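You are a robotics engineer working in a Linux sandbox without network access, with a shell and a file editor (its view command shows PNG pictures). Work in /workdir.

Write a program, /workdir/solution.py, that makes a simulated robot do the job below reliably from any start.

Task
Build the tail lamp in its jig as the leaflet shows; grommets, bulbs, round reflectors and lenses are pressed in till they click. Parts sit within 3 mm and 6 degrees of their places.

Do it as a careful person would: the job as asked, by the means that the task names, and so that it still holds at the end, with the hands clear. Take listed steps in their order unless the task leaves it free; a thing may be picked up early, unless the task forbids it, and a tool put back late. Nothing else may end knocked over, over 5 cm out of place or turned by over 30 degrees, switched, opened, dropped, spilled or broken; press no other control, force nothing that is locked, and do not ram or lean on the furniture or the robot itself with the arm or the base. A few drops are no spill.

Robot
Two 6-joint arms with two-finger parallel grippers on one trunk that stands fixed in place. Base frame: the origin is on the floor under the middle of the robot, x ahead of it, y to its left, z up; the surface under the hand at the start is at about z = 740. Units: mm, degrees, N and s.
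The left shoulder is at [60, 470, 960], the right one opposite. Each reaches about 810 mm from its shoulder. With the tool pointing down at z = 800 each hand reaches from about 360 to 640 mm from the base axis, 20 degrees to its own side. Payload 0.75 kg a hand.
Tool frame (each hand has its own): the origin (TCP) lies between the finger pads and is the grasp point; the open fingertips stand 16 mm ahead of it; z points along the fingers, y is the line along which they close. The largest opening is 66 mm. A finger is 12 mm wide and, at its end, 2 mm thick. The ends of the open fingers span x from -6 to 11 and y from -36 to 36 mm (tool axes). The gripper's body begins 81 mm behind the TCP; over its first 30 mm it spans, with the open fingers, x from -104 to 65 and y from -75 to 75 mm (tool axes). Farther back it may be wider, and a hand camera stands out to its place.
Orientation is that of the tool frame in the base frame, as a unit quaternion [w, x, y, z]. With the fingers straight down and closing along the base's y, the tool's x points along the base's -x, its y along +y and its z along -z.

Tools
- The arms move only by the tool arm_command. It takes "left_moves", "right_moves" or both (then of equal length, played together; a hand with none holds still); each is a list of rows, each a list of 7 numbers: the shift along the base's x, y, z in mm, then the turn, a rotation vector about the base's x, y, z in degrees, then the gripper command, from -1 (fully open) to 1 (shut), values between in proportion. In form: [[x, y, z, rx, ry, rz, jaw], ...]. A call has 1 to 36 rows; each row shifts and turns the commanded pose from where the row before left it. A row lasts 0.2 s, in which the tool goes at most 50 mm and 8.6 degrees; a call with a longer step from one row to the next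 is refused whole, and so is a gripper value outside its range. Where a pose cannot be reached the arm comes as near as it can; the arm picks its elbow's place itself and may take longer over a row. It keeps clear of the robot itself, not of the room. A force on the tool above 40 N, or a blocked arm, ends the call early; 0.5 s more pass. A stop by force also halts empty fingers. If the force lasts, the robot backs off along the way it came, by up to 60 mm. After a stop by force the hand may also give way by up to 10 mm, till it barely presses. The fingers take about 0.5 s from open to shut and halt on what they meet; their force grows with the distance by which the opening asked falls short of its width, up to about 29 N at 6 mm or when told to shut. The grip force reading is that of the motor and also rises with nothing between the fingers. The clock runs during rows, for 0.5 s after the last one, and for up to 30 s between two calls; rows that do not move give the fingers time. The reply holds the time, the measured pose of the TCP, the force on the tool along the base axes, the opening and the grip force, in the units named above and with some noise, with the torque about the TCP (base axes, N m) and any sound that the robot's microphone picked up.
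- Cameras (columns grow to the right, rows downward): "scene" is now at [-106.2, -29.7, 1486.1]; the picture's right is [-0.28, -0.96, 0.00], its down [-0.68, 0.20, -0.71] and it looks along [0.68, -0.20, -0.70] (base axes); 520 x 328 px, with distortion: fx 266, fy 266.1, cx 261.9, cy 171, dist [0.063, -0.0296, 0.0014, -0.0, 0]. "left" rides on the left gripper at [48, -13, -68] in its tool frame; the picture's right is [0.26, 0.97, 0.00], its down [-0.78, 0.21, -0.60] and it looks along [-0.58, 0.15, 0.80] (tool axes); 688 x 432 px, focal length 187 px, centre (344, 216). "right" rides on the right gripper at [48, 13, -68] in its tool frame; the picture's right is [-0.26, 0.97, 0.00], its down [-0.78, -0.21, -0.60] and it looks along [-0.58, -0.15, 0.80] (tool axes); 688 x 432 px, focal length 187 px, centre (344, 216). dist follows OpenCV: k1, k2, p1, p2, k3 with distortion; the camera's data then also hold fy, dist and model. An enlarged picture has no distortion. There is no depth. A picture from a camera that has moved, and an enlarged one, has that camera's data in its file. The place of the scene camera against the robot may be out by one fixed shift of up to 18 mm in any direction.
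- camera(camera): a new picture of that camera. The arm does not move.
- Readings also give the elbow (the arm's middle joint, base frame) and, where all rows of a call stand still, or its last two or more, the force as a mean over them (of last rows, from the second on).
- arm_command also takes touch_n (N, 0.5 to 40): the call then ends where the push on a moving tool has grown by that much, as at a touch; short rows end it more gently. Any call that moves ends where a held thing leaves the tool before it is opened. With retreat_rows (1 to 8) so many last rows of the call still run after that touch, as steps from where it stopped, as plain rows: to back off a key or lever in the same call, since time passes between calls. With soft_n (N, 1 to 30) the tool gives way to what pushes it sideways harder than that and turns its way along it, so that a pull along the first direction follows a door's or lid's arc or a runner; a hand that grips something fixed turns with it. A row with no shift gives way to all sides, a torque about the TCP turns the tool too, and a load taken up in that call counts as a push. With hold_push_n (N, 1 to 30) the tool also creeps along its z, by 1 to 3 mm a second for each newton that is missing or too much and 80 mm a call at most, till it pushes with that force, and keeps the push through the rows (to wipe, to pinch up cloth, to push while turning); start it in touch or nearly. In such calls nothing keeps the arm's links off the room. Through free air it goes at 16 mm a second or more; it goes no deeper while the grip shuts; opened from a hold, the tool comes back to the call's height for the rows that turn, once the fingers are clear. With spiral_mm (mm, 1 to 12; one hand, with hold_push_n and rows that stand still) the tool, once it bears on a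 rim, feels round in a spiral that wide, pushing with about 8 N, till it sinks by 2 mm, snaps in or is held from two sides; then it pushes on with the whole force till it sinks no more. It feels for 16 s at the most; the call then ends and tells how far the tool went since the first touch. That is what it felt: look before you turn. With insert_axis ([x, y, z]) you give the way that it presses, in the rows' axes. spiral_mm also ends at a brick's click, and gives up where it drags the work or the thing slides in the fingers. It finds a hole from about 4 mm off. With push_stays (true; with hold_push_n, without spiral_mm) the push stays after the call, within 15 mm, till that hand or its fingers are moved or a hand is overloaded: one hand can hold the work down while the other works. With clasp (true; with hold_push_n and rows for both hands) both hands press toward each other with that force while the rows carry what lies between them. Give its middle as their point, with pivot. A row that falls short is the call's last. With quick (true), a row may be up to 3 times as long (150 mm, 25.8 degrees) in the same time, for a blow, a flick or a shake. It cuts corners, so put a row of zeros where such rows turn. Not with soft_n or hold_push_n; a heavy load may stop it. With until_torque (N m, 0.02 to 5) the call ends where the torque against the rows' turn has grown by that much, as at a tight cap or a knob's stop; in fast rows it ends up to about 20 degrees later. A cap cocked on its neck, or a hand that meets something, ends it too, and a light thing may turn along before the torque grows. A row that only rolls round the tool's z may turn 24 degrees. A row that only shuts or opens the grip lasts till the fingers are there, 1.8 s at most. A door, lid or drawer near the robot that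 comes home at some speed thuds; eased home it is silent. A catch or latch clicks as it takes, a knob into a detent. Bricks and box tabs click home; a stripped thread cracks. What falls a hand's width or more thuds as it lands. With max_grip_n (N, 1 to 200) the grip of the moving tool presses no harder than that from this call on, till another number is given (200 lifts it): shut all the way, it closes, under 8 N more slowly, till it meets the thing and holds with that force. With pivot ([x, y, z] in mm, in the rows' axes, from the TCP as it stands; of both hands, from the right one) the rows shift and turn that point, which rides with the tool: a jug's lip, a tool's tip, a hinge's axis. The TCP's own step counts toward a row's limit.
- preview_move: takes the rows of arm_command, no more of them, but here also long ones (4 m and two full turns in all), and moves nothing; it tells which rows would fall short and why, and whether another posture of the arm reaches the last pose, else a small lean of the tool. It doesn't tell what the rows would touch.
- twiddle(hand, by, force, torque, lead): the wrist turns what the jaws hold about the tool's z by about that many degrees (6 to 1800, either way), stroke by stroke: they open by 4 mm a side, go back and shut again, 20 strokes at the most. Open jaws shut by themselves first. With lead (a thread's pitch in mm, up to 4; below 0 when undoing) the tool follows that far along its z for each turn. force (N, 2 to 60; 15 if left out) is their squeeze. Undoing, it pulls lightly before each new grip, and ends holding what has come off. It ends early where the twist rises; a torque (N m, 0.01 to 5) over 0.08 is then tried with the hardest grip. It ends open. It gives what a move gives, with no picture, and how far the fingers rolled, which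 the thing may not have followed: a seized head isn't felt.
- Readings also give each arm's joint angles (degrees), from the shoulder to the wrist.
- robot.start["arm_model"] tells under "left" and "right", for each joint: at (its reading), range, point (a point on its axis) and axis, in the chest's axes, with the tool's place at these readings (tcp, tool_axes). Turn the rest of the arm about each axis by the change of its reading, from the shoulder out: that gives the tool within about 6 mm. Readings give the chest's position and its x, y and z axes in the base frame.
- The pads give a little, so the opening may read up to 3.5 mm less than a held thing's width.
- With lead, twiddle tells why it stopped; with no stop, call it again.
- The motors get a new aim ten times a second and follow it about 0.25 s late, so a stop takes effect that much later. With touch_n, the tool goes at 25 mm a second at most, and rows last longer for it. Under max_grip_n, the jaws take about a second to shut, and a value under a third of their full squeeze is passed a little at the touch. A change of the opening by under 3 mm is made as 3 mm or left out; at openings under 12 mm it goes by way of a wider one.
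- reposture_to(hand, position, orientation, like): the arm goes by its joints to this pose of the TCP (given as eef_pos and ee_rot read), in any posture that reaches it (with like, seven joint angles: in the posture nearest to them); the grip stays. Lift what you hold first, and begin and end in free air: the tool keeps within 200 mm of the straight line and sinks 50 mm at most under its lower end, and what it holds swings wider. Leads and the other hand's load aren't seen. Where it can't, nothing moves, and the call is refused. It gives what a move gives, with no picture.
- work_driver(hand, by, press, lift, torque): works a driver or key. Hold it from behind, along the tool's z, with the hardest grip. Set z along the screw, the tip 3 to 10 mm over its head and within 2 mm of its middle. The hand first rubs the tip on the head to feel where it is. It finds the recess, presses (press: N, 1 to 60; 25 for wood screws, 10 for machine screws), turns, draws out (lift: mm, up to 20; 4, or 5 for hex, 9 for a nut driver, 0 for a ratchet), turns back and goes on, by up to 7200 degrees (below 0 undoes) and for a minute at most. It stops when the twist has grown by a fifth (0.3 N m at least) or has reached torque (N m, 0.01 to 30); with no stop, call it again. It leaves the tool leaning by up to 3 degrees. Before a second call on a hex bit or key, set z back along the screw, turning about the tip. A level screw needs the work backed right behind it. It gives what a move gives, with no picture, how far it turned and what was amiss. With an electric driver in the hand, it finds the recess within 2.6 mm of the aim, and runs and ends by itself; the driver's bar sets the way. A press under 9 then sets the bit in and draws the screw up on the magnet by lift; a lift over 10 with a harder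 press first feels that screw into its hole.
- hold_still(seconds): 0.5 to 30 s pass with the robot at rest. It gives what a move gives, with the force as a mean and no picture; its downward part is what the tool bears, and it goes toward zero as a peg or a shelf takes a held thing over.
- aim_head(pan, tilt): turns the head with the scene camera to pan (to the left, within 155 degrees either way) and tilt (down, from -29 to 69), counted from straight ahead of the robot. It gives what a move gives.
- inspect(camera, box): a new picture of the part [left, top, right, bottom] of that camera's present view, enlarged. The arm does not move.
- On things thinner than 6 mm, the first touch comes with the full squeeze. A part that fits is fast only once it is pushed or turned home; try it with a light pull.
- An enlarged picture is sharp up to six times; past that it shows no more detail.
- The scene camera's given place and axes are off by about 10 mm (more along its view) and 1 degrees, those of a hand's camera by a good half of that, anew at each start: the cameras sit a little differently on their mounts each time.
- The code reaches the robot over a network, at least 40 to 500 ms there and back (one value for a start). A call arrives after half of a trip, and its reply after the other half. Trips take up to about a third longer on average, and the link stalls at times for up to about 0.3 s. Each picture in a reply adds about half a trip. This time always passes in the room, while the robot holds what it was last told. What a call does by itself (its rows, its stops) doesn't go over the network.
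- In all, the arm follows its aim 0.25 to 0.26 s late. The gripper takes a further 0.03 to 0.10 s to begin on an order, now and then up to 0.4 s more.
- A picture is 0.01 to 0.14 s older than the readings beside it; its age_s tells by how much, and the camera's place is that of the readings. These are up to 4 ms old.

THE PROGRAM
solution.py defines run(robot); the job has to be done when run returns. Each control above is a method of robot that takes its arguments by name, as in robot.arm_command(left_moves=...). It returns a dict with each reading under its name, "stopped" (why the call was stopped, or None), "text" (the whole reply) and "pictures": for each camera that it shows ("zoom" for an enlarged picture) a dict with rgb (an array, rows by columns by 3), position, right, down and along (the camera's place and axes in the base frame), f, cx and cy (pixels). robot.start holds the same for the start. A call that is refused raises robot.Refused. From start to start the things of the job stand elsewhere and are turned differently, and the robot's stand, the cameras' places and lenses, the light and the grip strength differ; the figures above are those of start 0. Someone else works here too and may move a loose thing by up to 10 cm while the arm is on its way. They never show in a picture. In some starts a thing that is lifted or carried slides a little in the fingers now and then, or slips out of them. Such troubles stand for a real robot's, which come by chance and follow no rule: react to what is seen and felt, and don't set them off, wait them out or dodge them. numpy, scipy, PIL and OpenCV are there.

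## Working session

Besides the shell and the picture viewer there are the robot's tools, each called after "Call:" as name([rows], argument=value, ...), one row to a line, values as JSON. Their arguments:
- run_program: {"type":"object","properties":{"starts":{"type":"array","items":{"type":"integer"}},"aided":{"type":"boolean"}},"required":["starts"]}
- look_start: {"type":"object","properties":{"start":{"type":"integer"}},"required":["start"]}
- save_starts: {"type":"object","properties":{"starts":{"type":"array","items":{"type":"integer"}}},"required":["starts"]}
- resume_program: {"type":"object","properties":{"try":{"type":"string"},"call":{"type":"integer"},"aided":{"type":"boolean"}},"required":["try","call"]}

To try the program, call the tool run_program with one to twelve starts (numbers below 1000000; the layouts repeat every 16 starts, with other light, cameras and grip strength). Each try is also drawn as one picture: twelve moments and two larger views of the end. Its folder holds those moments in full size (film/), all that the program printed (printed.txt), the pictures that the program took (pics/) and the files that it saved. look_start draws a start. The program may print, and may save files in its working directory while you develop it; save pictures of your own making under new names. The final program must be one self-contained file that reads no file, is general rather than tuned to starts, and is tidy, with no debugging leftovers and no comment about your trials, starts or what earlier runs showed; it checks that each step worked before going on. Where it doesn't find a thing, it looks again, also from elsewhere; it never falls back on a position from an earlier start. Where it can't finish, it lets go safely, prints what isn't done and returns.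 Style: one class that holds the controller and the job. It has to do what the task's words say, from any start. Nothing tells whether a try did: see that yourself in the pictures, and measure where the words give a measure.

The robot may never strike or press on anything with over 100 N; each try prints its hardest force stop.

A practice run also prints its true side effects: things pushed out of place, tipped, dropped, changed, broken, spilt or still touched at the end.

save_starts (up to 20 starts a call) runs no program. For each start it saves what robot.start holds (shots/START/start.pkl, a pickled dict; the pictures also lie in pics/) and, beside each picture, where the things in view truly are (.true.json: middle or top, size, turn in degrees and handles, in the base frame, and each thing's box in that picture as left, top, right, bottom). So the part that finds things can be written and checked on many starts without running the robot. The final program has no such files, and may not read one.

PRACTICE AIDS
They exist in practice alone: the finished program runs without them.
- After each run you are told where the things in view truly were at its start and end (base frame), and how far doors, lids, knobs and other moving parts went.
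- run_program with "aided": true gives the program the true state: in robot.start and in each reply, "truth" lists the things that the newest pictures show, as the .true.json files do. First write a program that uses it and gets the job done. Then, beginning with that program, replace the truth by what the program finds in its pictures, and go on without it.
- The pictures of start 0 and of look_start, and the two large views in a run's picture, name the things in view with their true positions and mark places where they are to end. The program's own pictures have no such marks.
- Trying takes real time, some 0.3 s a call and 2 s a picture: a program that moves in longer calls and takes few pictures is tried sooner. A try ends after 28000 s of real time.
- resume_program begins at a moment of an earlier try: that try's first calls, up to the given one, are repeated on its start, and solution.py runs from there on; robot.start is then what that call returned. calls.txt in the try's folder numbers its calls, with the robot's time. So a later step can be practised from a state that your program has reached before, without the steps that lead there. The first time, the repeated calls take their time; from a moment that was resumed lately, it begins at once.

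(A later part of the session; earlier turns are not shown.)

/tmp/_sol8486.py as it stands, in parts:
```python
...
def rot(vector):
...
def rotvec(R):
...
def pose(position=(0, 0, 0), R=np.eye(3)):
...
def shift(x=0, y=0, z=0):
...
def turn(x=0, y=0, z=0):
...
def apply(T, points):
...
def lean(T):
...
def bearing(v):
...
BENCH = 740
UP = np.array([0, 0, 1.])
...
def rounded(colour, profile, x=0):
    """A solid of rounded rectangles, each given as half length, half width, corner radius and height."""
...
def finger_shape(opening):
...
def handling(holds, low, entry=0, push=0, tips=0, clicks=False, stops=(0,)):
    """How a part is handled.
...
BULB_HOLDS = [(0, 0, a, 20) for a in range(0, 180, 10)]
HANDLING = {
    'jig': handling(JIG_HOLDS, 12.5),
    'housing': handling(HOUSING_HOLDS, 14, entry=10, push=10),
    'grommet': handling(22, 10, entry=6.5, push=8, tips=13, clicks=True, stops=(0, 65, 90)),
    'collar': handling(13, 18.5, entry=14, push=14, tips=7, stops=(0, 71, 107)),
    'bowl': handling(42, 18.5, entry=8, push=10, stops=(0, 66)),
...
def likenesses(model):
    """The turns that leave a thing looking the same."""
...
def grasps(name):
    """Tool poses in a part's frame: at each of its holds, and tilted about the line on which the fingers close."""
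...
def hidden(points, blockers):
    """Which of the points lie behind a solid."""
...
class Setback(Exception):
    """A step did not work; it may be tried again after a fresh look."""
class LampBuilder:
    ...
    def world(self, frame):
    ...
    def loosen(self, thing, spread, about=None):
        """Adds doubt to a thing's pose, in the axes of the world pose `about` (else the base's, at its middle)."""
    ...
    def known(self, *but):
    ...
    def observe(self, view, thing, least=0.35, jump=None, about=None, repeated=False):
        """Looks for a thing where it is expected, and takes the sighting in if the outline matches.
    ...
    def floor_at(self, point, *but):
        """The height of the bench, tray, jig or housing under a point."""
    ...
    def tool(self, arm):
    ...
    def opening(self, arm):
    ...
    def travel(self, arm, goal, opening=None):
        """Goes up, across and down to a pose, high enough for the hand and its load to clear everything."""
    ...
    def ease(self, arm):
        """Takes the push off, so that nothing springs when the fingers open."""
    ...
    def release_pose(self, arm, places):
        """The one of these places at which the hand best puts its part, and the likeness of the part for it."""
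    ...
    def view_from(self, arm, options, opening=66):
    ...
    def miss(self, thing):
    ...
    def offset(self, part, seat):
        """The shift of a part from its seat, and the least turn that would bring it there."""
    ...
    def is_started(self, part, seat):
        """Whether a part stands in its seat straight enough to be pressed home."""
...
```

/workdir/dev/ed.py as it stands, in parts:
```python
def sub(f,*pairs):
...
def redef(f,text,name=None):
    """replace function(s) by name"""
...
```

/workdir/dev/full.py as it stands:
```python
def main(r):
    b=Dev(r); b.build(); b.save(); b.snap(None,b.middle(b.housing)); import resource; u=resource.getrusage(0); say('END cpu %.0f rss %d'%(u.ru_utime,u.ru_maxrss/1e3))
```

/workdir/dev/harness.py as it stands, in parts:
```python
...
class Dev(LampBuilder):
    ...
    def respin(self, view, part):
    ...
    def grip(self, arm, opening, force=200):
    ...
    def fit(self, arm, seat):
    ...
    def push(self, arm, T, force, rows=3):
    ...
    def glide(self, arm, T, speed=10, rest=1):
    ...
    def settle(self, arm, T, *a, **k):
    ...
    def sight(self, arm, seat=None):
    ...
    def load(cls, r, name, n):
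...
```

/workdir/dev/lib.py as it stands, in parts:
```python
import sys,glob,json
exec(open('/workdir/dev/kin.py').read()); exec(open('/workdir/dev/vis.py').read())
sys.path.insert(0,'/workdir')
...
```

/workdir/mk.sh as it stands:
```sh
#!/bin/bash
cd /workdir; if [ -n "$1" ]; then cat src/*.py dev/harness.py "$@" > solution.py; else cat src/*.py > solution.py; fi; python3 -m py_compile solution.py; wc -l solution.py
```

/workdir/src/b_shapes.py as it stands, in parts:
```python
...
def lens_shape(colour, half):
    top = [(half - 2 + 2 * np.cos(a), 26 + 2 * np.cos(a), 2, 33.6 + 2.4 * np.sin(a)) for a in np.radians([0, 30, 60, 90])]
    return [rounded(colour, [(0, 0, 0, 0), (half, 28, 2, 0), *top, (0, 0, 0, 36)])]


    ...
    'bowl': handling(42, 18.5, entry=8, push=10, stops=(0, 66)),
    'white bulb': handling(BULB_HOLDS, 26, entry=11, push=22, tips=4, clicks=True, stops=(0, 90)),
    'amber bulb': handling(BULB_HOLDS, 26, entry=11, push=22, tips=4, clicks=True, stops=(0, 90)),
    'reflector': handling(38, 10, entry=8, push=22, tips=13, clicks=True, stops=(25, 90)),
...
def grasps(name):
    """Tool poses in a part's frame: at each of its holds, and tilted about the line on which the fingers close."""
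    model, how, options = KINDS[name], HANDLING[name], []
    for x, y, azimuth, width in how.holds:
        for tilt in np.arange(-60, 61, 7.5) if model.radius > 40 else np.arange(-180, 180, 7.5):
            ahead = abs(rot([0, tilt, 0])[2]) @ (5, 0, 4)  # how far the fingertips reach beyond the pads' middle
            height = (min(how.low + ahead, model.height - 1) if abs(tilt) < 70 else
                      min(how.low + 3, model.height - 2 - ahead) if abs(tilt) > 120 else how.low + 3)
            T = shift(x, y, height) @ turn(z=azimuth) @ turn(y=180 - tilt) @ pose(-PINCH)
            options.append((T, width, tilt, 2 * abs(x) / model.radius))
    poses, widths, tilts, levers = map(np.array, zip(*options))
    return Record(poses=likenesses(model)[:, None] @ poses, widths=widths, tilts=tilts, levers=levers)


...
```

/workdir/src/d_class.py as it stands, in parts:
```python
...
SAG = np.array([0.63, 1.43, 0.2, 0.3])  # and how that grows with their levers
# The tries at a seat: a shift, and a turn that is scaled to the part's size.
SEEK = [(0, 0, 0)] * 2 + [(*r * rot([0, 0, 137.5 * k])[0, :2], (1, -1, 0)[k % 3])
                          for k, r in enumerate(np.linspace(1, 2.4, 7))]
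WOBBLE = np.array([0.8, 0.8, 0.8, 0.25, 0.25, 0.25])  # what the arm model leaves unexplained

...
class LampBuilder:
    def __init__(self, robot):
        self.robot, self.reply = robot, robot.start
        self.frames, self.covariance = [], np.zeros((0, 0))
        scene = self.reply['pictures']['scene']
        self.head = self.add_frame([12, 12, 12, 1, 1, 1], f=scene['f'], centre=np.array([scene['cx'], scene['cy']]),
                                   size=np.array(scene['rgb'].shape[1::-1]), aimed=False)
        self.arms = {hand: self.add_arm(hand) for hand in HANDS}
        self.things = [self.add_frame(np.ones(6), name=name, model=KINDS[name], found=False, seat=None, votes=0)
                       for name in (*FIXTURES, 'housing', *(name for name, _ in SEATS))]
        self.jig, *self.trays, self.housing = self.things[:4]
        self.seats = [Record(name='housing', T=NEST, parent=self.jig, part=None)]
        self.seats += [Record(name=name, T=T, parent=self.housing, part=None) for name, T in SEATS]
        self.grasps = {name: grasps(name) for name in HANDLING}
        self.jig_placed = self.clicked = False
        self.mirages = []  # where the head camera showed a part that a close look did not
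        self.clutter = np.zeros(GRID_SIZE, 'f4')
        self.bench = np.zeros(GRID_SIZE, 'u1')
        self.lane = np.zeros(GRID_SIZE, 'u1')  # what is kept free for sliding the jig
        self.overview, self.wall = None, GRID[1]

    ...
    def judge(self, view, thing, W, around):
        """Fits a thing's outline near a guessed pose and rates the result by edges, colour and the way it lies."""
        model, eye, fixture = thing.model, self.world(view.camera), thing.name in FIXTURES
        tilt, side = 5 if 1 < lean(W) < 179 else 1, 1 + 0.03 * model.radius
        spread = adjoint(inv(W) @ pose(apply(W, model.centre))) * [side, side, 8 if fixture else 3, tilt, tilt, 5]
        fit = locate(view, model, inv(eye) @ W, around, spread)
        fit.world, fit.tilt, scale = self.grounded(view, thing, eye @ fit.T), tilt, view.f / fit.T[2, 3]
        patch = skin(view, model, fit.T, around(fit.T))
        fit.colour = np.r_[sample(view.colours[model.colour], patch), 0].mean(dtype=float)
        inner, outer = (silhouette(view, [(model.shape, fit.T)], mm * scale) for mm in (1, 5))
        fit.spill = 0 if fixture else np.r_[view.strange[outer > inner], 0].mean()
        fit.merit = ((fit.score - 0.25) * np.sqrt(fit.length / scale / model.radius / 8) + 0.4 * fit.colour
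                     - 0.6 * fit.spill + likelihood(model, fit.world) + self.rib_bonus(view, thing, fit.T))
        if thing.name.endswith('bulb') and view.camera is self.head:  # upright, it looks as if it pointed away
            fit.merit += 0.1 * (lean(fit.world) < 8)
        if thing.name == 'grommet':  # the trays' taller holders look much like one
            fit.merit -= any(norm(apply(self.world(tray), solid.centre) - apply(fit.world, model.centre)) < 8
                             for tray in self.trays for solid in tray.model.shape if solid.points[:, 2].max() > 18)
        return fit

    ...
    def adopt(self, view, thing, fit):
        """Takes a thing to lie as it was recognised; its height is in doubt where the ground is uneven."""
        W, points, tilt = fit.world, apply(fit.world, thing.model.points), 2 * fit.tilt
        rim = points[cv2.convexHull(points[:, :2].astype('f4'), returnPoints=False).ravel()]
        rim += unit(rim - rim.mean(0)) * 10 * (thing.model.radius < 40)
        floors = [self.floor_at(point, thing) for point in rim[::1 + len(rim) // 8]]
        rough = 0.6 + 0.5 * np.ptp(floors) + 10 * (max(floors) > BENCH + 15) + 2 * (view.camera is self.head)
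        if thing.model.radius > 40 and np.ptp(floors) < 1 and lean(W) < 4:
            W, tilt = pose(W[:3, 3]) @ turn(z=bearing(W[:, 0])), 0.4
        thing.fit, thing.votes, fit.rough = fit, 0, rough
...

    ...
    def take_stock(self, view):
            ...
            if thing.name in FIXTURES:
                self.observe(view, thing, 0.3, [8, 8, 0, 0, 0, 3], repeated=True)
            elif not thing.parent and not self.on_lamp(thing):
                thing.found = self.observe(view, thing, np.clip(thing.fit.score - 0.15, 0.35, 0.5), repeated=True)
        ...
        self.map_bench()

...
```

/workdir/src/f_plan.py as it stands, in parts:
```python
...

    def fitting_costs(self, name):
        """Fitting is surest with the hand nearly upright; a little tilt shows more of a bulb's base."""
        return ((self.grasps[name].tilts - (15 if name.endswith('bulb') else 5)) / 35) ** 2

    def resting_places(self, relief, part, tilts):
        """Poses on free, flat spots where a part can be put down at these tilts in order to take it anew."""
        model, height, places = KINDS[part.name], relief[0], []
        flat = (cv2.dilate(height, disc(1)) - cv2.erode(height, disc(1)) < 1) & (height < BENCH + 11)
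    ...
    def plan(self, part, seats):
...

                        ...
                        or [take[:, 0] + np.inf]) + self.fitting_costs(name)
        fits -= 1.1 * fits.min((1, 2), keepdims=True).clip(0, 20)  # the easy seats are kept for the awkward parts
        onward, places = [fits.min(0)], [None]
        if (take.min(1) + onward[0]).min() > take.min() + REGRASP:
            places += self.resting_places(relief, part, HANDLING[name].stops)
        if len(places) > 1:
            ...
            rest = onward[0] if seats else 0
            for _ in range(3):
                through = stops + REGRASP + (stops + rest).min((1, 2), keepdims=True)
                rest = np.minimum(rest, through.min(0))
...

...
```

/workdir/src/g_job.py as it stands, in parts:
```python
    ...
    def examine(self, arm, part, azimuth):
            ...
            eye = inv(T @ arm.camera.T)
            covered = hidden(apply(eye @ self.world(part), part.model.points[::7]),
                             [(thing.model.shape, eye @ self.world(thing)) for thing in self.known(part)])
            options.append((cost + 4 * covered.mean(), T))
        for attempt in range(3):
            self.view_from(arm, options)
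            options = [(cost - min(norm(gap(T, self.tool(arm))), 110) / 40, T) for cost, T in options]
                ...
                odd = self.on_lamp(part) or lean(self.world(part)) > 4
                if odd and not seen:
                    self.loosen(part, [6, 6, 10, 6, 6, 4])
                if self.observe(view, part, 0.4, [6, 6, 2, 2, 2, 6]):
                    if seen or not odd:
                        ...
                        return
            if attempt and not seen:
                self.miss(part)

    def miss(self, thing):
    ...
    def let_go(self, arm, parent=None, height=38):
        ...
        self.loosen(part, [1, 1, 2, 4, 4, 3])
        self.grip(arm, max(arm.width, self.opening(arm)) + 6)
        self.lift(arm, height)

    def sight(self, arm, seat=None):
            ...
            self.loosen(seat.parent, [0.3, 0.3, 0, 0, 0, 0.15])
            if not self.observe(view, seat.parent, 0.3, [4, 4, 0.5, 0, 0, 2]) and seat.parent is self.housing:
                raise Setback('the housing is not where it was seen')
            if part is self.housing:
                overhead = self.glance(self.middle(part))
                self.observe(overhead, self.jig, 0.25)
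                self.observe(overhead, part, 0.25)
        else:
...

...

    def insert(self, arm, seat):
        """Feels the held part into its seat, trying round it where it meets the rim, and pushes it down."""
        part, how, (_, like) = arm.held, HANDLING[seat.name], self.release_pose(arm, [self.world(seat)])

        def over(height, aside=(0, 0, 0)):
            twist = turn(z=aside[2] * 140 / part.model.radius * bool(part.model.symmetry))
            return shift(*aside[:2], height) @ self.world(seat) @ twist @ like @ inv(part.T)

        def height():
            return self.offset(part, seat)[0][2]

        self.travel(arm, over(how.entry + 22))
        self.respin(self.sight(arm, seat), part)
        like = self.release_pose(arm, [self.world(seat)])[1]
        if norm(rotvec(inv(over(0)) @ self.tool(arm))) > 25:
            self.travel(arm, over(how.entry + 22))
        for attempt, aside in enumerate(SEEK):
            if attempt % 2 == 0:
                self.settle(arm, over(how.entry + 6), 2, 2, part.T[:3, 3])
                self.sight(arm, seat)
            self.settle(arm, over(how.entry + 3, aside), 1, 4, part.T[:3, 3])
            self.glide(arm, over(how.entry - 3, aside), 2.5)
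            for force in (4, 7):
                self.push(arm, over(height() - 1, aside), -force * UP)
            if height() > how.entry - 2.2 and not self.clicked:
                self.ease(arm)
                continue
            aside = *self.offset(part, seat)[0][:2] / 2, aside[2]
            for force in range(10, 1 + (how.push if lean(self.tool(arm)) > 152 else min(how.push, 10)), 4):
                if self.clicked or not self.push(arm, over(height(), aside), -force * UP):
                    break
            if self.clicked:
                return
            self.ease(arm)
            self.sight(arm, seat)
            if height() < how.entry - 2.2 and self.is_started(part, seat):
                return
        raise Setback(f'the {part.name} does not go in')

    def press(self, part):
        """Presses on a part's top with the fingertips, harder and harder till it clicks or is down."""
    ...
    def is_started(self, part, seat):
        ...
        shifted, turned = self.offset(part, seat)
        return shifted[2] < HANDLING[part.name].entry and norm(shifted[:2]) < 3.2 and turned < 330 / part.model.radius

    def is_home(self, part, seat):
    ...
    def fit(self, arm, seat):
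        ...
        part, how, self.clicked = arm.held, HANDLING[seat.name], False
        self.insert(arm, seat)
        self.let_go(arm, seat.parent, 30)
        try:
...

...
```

View /tmp/m.png

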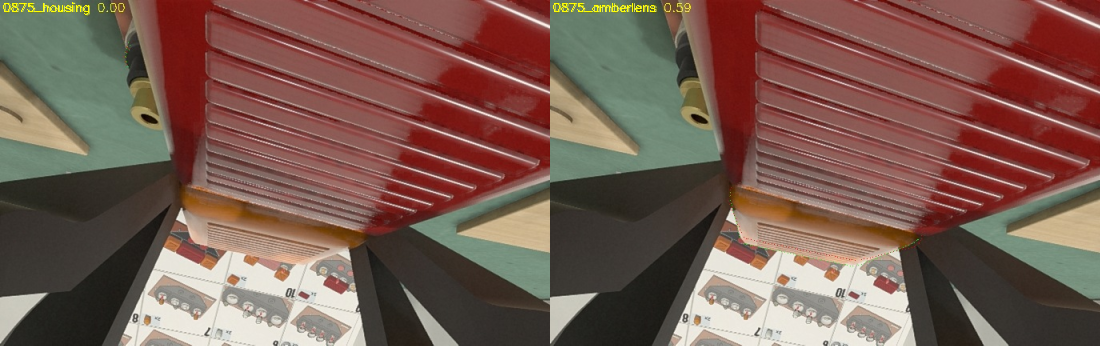

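```bash
cd /workdir && cat > /tmp/e.py <<'EOF'
import sys; sys.path.insert(0,'/workdir/dev')
from ed import *
sub('b_shapes',
"""    top = [(half - 2 + 2 * np.cos(a), 26 + 2 * np.cos(a), 2, 33.6 + 2.4 * np.sin(a)) for a in np.radians([0, 30, 60, 90])]
    return [rounded(colour, [(0, 0, 0, 0), (half, 28, 2, 0), *top, (0, 0, 0, 36)])]""",
"""    sides = [(half - inset, 28 - inset, 2, z) for inset, z in ((0, 0), (0, 32), (0.5, 34.3), (1.8, 35.9), (3.5, 36.5))]
    return [rounded(colour, [(0, 0, 0, 0), *sides, (0, 0, 0, 36.5)])]""",
"'white bulb': handling(BULB_HOLDS, 26,","'white bulb': handling(BULB_HOLDS, 27.5,",
"'amber bulb': handling(BULB_HOLDS, 26,","'amber bulb': handling(BULB_HOLDS, 27.5,",
"options.append((T, width, tilt, 2 * abs(x) / model.radius))\n    poses, widths, tilts, levers = map(np.array, zip(*options))\n    return Record(poses=likenesses(model)[:, None] @ poses, widths=widths, tilts=tilts, levers=levers)",
"options.append((T, width, tilt, azimuth, 2 * abs(x) / model.radius))\n    poses, widths, tilts, azimuths, levers = map(np.array, zip(*options))\n    return Record(poses=likenesses(model)[:, None] @ poses, widths=widths, tilts=tilts, azimuths=azimuths, levers=levers)")
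sub('d_class',
"""# The tries at a seat: a shift, and a turn that is scaled to the part's size.
SEEK = [(0, 0, 0)] * 2 + [(*r * rot([0, 0, 137.5 * k])[0, :2], (1, -1, 0)[k % 3])
                          for k, r in enumerate(np.linspace(1, 2.4, 7))]
""","""SEEK = [(0, 0)] * 2 + [(1 + k / 4.3) * rot([0, 0, 137.5 * k])[0, :2] for k in range(7)]  # the tries round a seat
""",
"found=False, seat=None, votes=0)\n","found=False, seat=None, votes=0,\n                                      tried=[])\n",
"""        if thing.name == 'grommet':  # the trays'""",
"""        if view.camera is not self.head and self.floor_at(fit.world[:3, 3], thing) == BENCH:  # other things lie there
            fit.merit -= 0.17
        if thing.name == 'grommet':  # the trays'""",
"W, tilt = pose(W[:3, 3]) @ turn(z=bearing(W[:, 0])), 0.4","W, tilt, rough = shift(*W[:2, 3], floors[0]) @ turn(z=bearing(W[:, 0])), 0.4, 0.6")
redef('f_plan','''
    def fitting_costs(self, name):
        """Fitting is surest with the hand nearly upright; a bulb's base shows best end on, with a little tilt."""
        G, bulb = self.grasps[name], name.endswith('bulb')
        tilts = (G.tilts - (15 if bulb else 5)) / 34
        return tilts ** 2 + tilts ** 6 + 1.5 * bulb * np.sin(np.radians(G.azimuths)) ** 2
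''')
sub('f_plan',
"""awkward parts
""","""awkward parts
        failures = np.array([sum(seat is tried for tried in part.tried) for seat in seats] or [0])
        fits = fits * 3 ** min(len(part.tried), 2) + 20 * (failures - failures.min())[:, None, None]
""")
sub('g_job',
"""            covered = hidden(apply(eye @ self.world(part), part.model.points[::7]),
                             [(thing.model.shape, eye @ self.world(thing)) for thing in self.known(part)])
            options.append((cost + 4 * covered.mean(), T))
""","""            points = apply(eye @ self.world(part), part.model.points[::7])
            covered = hidden(points, [(thing.model.shape, eye @ self.world(thing)) for thing in self.known(part)])
            masked = hidden(1.5 * points - 0.5 * points.mean(0), [(finger_shape(66), inv(arm.camera.T))])
            options.append((cost + 4 * covered.mean() + 8 * masked.mean(), T))
""",
"""                if odd and not seen:
                    self.loosen(part, [6, 6, 10, 6, 6, 4])
""","""                if not seen:
                    self.loosen(part, [6, 6, 10, 6, 6, 4] if odd else [3, 3, 0, 0, 0, 2])
""",
"""            if attempt and not seen:
                self.miss(part)
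""","""        if not seen or (part.model.radius < 40 and part.fit.merit < 0.4):
            self.miss(part)
""",
"        for attempt in range(3):\n            self.view_from(arm, options)","        for _ in range(3):\n            self.view_from(arm, options)",
"self.grip(arm, max(arm.width, self.opening(arm)) + 6)","self.grip(arm, max(arm.width, self.opening(arm)) + (3 if part.name.endswith('bulb') else 6))",
"""            if not self.observe(view, seat.parent, 0.3, [4, 4, 0.5, 0, 0, 2]) and seat.parent is self.housing:
                raise Setback('the housing is not where it was seen')
""","""            view.placed = self.observe(view, seat.parent, 0.3, [4, 4, 0.5, 0, 0, 2])
""",
"                self.observe(overhead, self.jig, 0.25)\n","                view.placed |= self.observe(overhead, self.jig, 0.25)\n",
"""        return shifted[2] < HANDLING[part.name].entry and norm(shifted[:2]) < 3.2 and turned < 330 / part.model.radius
""","""        depth = HANDLING[part.name].entry - shifted[2]
        return depth > 0 and norm(shifted[:2]) < (6 if depth > 4.5 else 3.2) and turned < 330 / part.model.radius
""")
redef('g_job','''
    def insert(self, arm, seat):
        """Feels the held part into its seat, trying round it and twisting where it meets the rim, and pushes it down."""
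        part, how, (_, like) = arm.held, HANDLING[seat.name], self.release_pose(arm, [self.world(seat)])
        twists = np.arange(5 if part.name.endswith('bulb') else 1 + bool(part.model.symmetry)) * 160 / part.model.radius

        def over(height, aside=(0, 0), twist=0):
            return shift(*aside, height) @ self.world(seat) @ turn(z=twist) @ like @ inv(part.T)

        def height():
            return self.offset(part, seat)[0][2]

        def enters(aside, twist):
            self.push(arm, over(height() - 1, aside, twist), -7 * UP)
            return self.clicked or height() < how.entry - 2.2

        self.travel(arm, over(how.entry + 22))
        view = self.sight(arm, seat)
        if not view.placed:
            raise Setback(f'the {seat.parent.name} is not where it was seen')
        self.respin(view, part)
        like = self.release_pose(arm, [self.world(seat)])[1]
        if norm(rotvec(inv(over(0)) @ self.tool(arm))) > 25:
            self.travel(arm, over(how.entry + 22))
        for attempt, aside in enumerate(SEEK):
            if attempt % 2 == 0:
                self.settle(arm, over(how.entry + 6), 2, 2, part.T[:3, 3])
                self.sight(arm, seat)
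            self.settle(arm, over(how.entry + 3, aside), 1, 4, part.T[:3, 3])
            self.glide(arm, over(how.entry - 3, aside), 2.5)
            self.push(arm, over(height() - 1, aside), -4 * UP)
            twist = next((twist for twist in twists * (-1) ** attempt if enters(aside, twist)), None)
            if twist is None:
                self.ease(arm)
                continue
            if part.name.endswith('bulb'):
                part.T, twist = part.T @ turn(z=-twist), 0
            aside = self.offset(part, seat)[0][:2] / 2
            for force in range(10, 1 + (how.push if lean(self.tool(arm)) > 152 else min(how.push, 10)), 4):
                if self.clicked or not self.push(arm, over(height(), aside, twist / 2), -force * UP):
                    break
            if self.clicked:
                return
            self.ease(arm)
            self.sight(arm, seat)
            if height() < how.entry - 2.2 and self.is_started(part, seat):
                return
        raise Setback(f'the {part.name} does not go in')
''')
sub('g_job',"        self.insert(arm, seat)\n","        part.tried.append(seat)\n        self.insert(arm, seat)\n")
EOF
python3 /tmp/e.py && sed -i 's/^TMAX, SMAX = .*/TMAX, SMAX = 2600, 7/' dev/harness.py && ./mk.sh dev/full.py && cat all.sh dev/t6.py | head -50
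```

```text
2065 solution.py
#!/bin/bash
cd /workdir; python3 $1 0 1 2 3 4 5 6 7 > /tmp/a.txt 2>&1 & python3 $1 8 9 10 11 12 13 14 15 > /tmp/b.txt 2>&1; wait; cat /tmp/a.txt /tmp/b.txt | sed -E 's/ +/ /g; s/\[ /[/g; s/\.? ?\]/]/g; s/\. / /g'
exec(open('dev/base.py').read())
def state(i):
    b=LampBuilder(Record(start=pickle.load(open(f'shots/{i}/start.pkl','rb')))); g=b.grasps; b.__dict__.update(pickle.load(open(f'v/state{i}.pkl','rb'))); b.grasps=g; [setattr(t,'model',KINDS[t.name]) for t in b.things]; return b
def tiltof(G): return np.degrees(np.arctan2(-G[2,0],-G[2,2]))
def why(b,part,s):
    r=b.relief(part); flat=[x*0+700 for x in r]; f=lambda r,W:b.place_costs(r,part.name,W).min((1,2)).round(1)
    return '\n    %s %s lean %d: take %s| seat %s %s| pl %d'%(part.name,b.middle(part)[:2].round(),lean(b.world(part)),f(r,b.world(part)),s.T[:2,3],f(r,b.world(s)),len(b.resting_places(r,part,HANDLING[part.name].stops)))
if __name__=='__main__':
  for i in map(int,sys.argv[1:]):
    b=state(i); t0=time.time(); out=['JIG %s y%d e%.0f'%(b.jig.T[:2,3].round(),bearing(b.jig.T[:,0]),b.effort(b.jig.T[None])[0])]
    for _ in range(5):
        p=b.plan_slide()
        if not p: break
        if p.in_way:
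            b.lane[:]=0; cv2.fillConvexPoly(b.lane,cv2.convexHull((p.track-GRID).reshape(-1,2)[:,::-1].astype('i4')),1); b.lane=cv2.dilate(b.lane,disc(15))
            q=b.plan(p.in_way[0],[]); out.append('ASIDE %s %.1f %s'%(q.part.name,q.cost,None if q.stop is None else q.stop[:2,3].round())); b.lane[:]=0
            if q.stop is not None: q.part.T=q.stop
            continue
        out.append('-> %s y%d e%.0f %s'%(apply(p.goal,[0,0,0])[:2].round(),bearing(p.goal[:,0]),b.effort(p.goal[None])[0],p.arm.hand[0]+str(apply(p.grasp,PINCH)[:2].round())+'t%d c%.1f'%(tiltof(p.grasp),b.crowding(b.relief(),(b.jig.T@p.grasp)[None],p.width+9)[0]))); b.jig.T=p.goal
    out.append('%.0fs'%(time.time()-t0))
    for s in b.seats:
        S=[x for x in b.seats if x.name==s.name and not x.part]
        c=[b.plan(p,S) for p in b.loose(s.name)]
        if not c: out.append(s.name+'?'); continue
        p=min(c,key=lambda p:p.cost); s=p.seat
        if p.cost>5: out.append(why(b,p.part,s)+' => %s%d%s/%.1f'%(p.arm.hand[0].upper(),tiltof(p.grasp),'*%d'%lean(p.stop) if p.stop is not None else '',p.cost))
        elif s.name=='housing': out.append('H w%d t%d c%.1f'%(p.width,tiltof(p.grasp),p.cost))
        p.part.T,p.part.parent,p.part.seat,s.part=s.T,s.parent,s,p.part
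    print(i,*out,'%.0fs'%(time.time()-t0),flush=True)
```

```bash
cd /workdir; cat > dev/t25.py <<'EOF'
import sys,glob,pickle,numpy as np
from numpy.linalg import norm
def readlog(d):
    L=[];f=open(d+'/log.pkl','rb')
    try:
        while 1: L.append(pickle.load(f))
    except Exception: return L
for d in sorted(glob.glob('runs/%s_start*'%sys.argv[1])):
    try: L=readlog(d)
    except Exception: continue
    known={}; hands=[]; out=[]
    for n,(name,k,a) in enumerate(L):
        if 'left_opening' in a: hands+=[(n,np.array(a[h+'_eef_pos'])) for h in ('left','right')]
        for t in a.get('truth') or []:
            c=np.array(t.get('centre',t.get('top',[0,0,0]))); K=known.setdefault(t['name'],[])
            if all(norm(c-p)>8 for p in K):
                if n>12 and K and min(norm((c-p)*[1,1,.7]) for m,p in hands)>(130 if max(t['size'])>200 else 55): out.append((n,t['name'],c.round().tolist(),round(min(norm(c-p) for p in K))))
                K.append(c)
    if out: print(d[5:],*out[:4])
EOF
python3 dev/t25.py '02[0-9]' | cut -c1-260
```

```text
020_start14 (27, 'round reflector', [445.0, 178.0, 758.0], 156) (27, 'rubber grommet', [540.0, -346.0, 757.0], 134) (36, 'rubber grommet', [371.0, -298.0, 757.0], 176)
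021_start2 (282, 'reflector bowl', [499.0, -553.0, 762.0], 22) (282, 'reflector bowl', [512.0, -678.0, 762.0], 126) (282, 'steel collar', [364.0, -622.0, 761.0], 68) (282, 'steel collar', [405.0, -600.0, 761.0], 47)
021_start8 (356, 'steel collar', [274.0, -399.0, 757.0], 33)
023_start14 (27, 'round reflector', [445.0, 178.0, 758.0], 156) (27, 'rubber grommet', [540.0, -346.0, 757.0], 134) (27, 'rubber grommet', [371.0, -298.0, 757.0], 176)
023_start2 (15, 'red lens', [396.0, 247.0, 767.0], 52)
023_start8 (802, 'amber bulb', [379.0, -278.0, 758.0], 32) (803, 'amber bulb', [393.0, -273.0, 750.0], 17) (944, 'reflector bowl', [313.0, -242.0, 775.0], 120) (944, 'reflector bowl', [331.0, -303.0, 782.0], 58)
024_start17 (27, 'round reflector', [420.0, 338.0, 758.0], 129)
024_start30 (27, 'round reflector', [445.0, 178.0, 758.0], 156) (27, 'rubber grommet', [540.0, -346.0, 757.0], 134)
025_start32 (208, 'steel collar', [350.0, -457.0, 761.0], 8) (208, 'amber bulb', [313.0, -521.0, 759.0], 24) (208, 'white bulb', [362.0, -412.0, 759.0], 21) (208, 'amber bulb', [453.0, -564.0, 770.0], 8)
025_start33 (27, 'round reflector', [420.0, 338.0, 758.0], 129) (113, 'rubber grommet', [553.0, -306.0, 757.0], 102) (315, 'rubber grommet', [676.0, -296.0, 757.0], 54) (328, 'rubber grommet', [510.0, -410.0, 758.0], 113)
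025_start35 (503, 'amber lens', [408.0, 184.0, 767.0], 12) (506, 'amber lens', [399.0, 178.0, 767.0], 11) (507, 'amber lens', [389.0, 178.0, 767.0], 10)
025_start37 (27, 'round reflector', [350.0, 263.0, 758.0], 174) (111, 'reflector bowl', [508.0, -271.0, 762.0], 59) (112, 'reflector bowl', [502.0, -257.0, 762.0], 15)
025_start47 (385, 'reflector bowl', [328.0, -442.0, 762.0], 9) (385, 'reflector bowl', [541.0, -357.0, 762.0], 9) (385, 'reflector bowl', [632.0, -425.0, 753.0], 10) (385, 'steel collar', [479.0, -389.0, 761.0], 8)
026_start33 (27, 'round reflector', [420.0, 338.0, 758.0], 129) (144, 'rubber grommet', [553.0, -306.0, 757.0], 102) (182, 'rubber grommet', [510.0, -410.0, 758.0], 113)
026_start35 (126, 'amber bulb', [525.0, -352.0, 759.0], 37)
026_start37 (27, 'round reflector', [350.0, 263.0, 758.0], 174) (154, 'amber bulb', [522.0, -219.0, 759.0], 22) (805, 'red lens', [533.0, 378.0, 767.0], 128) (927, 'red lens', [484.0, 426.0, 764.0], 69)
```

```bash
cd /workdir && sed -i "s/\[setattr(t,'model',KINDS\[t.name\]) for t in b.things\]/[(setattr(t,'model',KINDS[t.name]),setattr(t,'tried',[])) for t in b.things]/" dev/t6.py && ./all.sh dev/t6.py | cut -c1-200
```

```text
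0 JIG [421 -141] y174 e24 -> [391 -81] y-179 e5 l[36 -60]t-37 c0.9 8s H w16 t15 c1.0 
 collar [623 -504] lean 107: take [inf 0.9]| seat [92 48] [0.3 0.2]| pl 125 => R105*71/8.4 16s
1 JIG [591 -30] y-89 e179 -> [426 -30] y-89 e16 r[0 -60]t-30 c0.9 6s H w16 t7 c0.9 
 grommet [512 -408] lean 0: take [inf 0.2]| seat [-92 48] [0.9 inf]| pl 125 => R37*0/10.9 
 bowl [729 -377] lean 65: take [inf 0.5]| seat [-92 0] [0.9 1.1]| pl 65 => R97*66/9.2 
 bowl [767 120] lean 140: take [inf inf]| seat [27 0] [1 0.2]| pl 65 => L-180/inf 
 amber bulb [655 -444] lean 87: take [inf 0.3]| seat [-92 0] [0.9 1.1]| pl 210 => R45/7.1 18s
2 JIG [421 -75] y-4 e16 -> [376 -60] y-4 e6 l[-60 4]t22 c0.9 8s H w56 t22 c0.7 12s
3 JIG [491 -30] y-89 e37 ASIDE amber bulb 4.7 [516 -303] -> [341 -30] y-89 e7 r[0 -60]t7 c0.9 13s H w56 t7 c0.0 
 white bulb [514 -392] lean 85: take [inf 0]| seat [27 0] [0.9 0.9]| pl 210 => R67*90/12.9 
 amber bulb [516 -324] lean 90: take [inf 0.2]| seat [-92 0] [0.9 1]| pl 210 => R45/5.6 
 reflector [336 469] lean 179: take [0.9 inf]| seat [30 -58] [0 0]| pl 120 => L142*90/12.0 34s
4 JIG [574 -1] y-14 e250 ASIDE bowl 4.1 [398 -130] -> [469 14] y-8 e29 l[-60 4]t-22 c0.9 13s H w16 t7 c1.8 
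 grommet [354 -219] lean 179: take [inf 0.9]| seat [92 48] [1.1 inf]| pl 125 => R-127*90/13.0 
 collar [398 -487] lean 105: take [inf 0.2]| seat [92 48] [0.4 inf]| pl 125 => R-89*71/7.0 
 bowl [730 -183] lean 73: take [inf inf]| seat [27 0] [1 1.1]| pl 65 => L-180/inf 
 reflector [510 459] lean 179: take [0.9 inf]| seat [30 -58] [1.4 0]| pl 106 => L-135*90/12.0 34s
5 JIG [511 19] y179 e59 -> [391 -11] y173 e17 r[60 4]t29 c0.9 9s H w56 t7 c0.1 grommet? 
 bowl [473 -494] lean 65: take [inf 0]| seat [-27 0] [0.7 0.2]| pl 65 => R-44*0/5.4 
 white bulb [780 457] lean 83: take [inf inf]| seat [-27 0] [0.9 0.9]| pl 172 => L-180/inf 17s
6 JIG [491 -30] y-90 e44 -> [341 -30] y-90 e6 r[0 -60]t7 c0.9 6s H w56 t15 c0.1 
 grommet [258 -339] lean 179: take [inf 0.9]| seat [-92 48] [0.9 2.5]| pl 125 => R142*90/13.2 15s
7 JIG [514 -78] y174 e43 -> [379 -18] y-179 e3 r[-22 4]t15 c2.9 8s H w56 t15 c0.1 12s
8 JIG [430 -151] y-12 e61 -> [370 -61] y5 e8 r[-22 4]t0 c2.9 8s H w56 t22 c1.2 white bulb? 12s
9 JIG [500 -37] y-1 e57 -> [380 -37] y-13 e5 r[-22 4]t-15 c0.9 8s H w56 t15 c0.1 
 amber bulb [303 -295] lean 91: take [inf 0]| seat [92 0] [1.2 0.9]| pl 204 => R90*90/11.9 19s
10 JIG [437 -39] y0 e38 -> [392 -9] y0 e20 l[-22 4]t22 c0.9 9s H w56 t7 c0.1 
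 bowl [552 -483] lean 64: take [inf 0]| seat [-27 0] [0.2 0.2]| pl 65 => R-44*0/5.6 
 amber bulb [497 -500] lean 91: take [inf 0.3]| seat [92 0] [1.1 1]| pl 210 => R112*90/10.7 24s
11 JIG [542 -42] y170 e79 -> [452 18] y176 e15 l[36 -60]t-22 c0.9 8s H w16 t-7 c2.3 
 reflector [504 464] lean 179: take [0.9 inf]| seat [30 -58] [0 0.2]| pl 114 => L-135*90/11.8 17s
12 JIG [455 -108] y-167 e40 -> [380 -33] y-179 e4 r[36 -60]t7 c0.9 9s H w16 t22 c1.4 
 collar [282 -491] lean 70: take [inf 0]| seat [92 48] [0.2 0.2]| pl 121 => R-82*71/6.9 
 bowl [628 -341] lean 65: take [inf 0]| seat [27 0] [0.2 0.9]| pl 65 => R74*66/5.8 22s
13 JIG [524 -95] y176 e76 -> [389 -35] y-177 e18 r[-22 4]t15 c0.9 9s H w16 t15 c1.0 grommet? 
 amber bulb [514 -462] lean 87: take [inf 0]| seat [92 0] [0.9 0.9]| pl 210 => R45/7.9 
 amber bulb [369 -206] lean 87: take [6.7 0.3]| seat [-92 0] [1.1 0.9]| pl 210 => R-89*90/9.9 
 reflector [337 463] lean 179: take [0.9 inf]| seat [30 -58] [0 0]| pl 120 => L142*90/12.0 31s
14 JIG [487 -95] y13 e79 -> [397 -65] y1 e19 r[-22 4]t0 c2.9 8s H w56 t29 c1.9 16s
15 JIG [506 -100] y7 e81 -> [386 -25] y-4 e6 r[-22 4]t7 c0.9 8s H w56 t15 c0.1 
 collar [605 -477] lean 70: take [inf 0]| seat [92 48] [0.3 0.3]| pl 125 => R67*71/5.8 
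 white bulb [544 -448] lean 90: take [inf 3.1]| seat [-27 0] [0.9 0.9]| pl 210 => R112*90/17.8 
 amber bulb [505 -469] lean 92: take [inf 0.2]| seat [92 0] [1.1 0.9]| pl 210 => R90*90/13.9 26s
```

```bash
cd /workdir && for d in runs/02[456]_*; do awk '/^TAKE housing/{f=1} f&&/see .* jig/{printf "%s ",$5; c++} c==3{exit}' $d/dbg.txt; echo -n "| "; done; echo; cat > /tmp/e.py <<'EOF'
import sys; sys.path.insert(0,'/workdir/dev')
from ed import *
sub('d_class',"""                self.observe(view, thing, 0.3, [8, 8, 0, 0, 0, 3], repeated=True)
""","""                for far, turned in ((40, 8), (8, 3)):
                    self.observe(view, thing, 0.3, [far, far, 0, 0, 0, turned], repeated=True)
""")
EOF
python3 /tmp/e.py; ./mk.sh dev/full.py
```

```text
0.00 0.00 0.62 | 0.00 0.00 0.54 | 0.58 0.00 0.59 | | | 0.72 0.66 0.76 | 0.00 0.00 0.61 | 0.68 0.00 0.00 | 0.71 0.68 0.57 | 0.69 0.65 0.60 | 0.00 0.00 0.63 | | 0.58 0.67 0.53 | 0.00 0.00 0.55 | 0.77 0.67 0.54 | 0.00 0.00 0.53 | 0.77 0.71 0.59 | 0.65 0.69 0.56 | 0.00 0.00 0.64 | 0.00 0.00 0.50 | 0.75 0.70 0.51 | 0.00 0.00 0.56 | 0.67 0.67 0.47 | 0.00 0.00 0.54 | 
2066 solution.py
```

```bash
cd /workdir && python3 - <<'EOF'
import sys; sys.path.insert(0,'/workdir/dev')
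from ed import *
sub('g_job',"        if not view.placed:\n","        if not view.placed and len(part.tried) == 1:\n")
EOF
./mk.sh dev/full.py; rm -rf /tmp/src_027; cp -r src /tmp/src_027
```

```text
2066 solution.py
```

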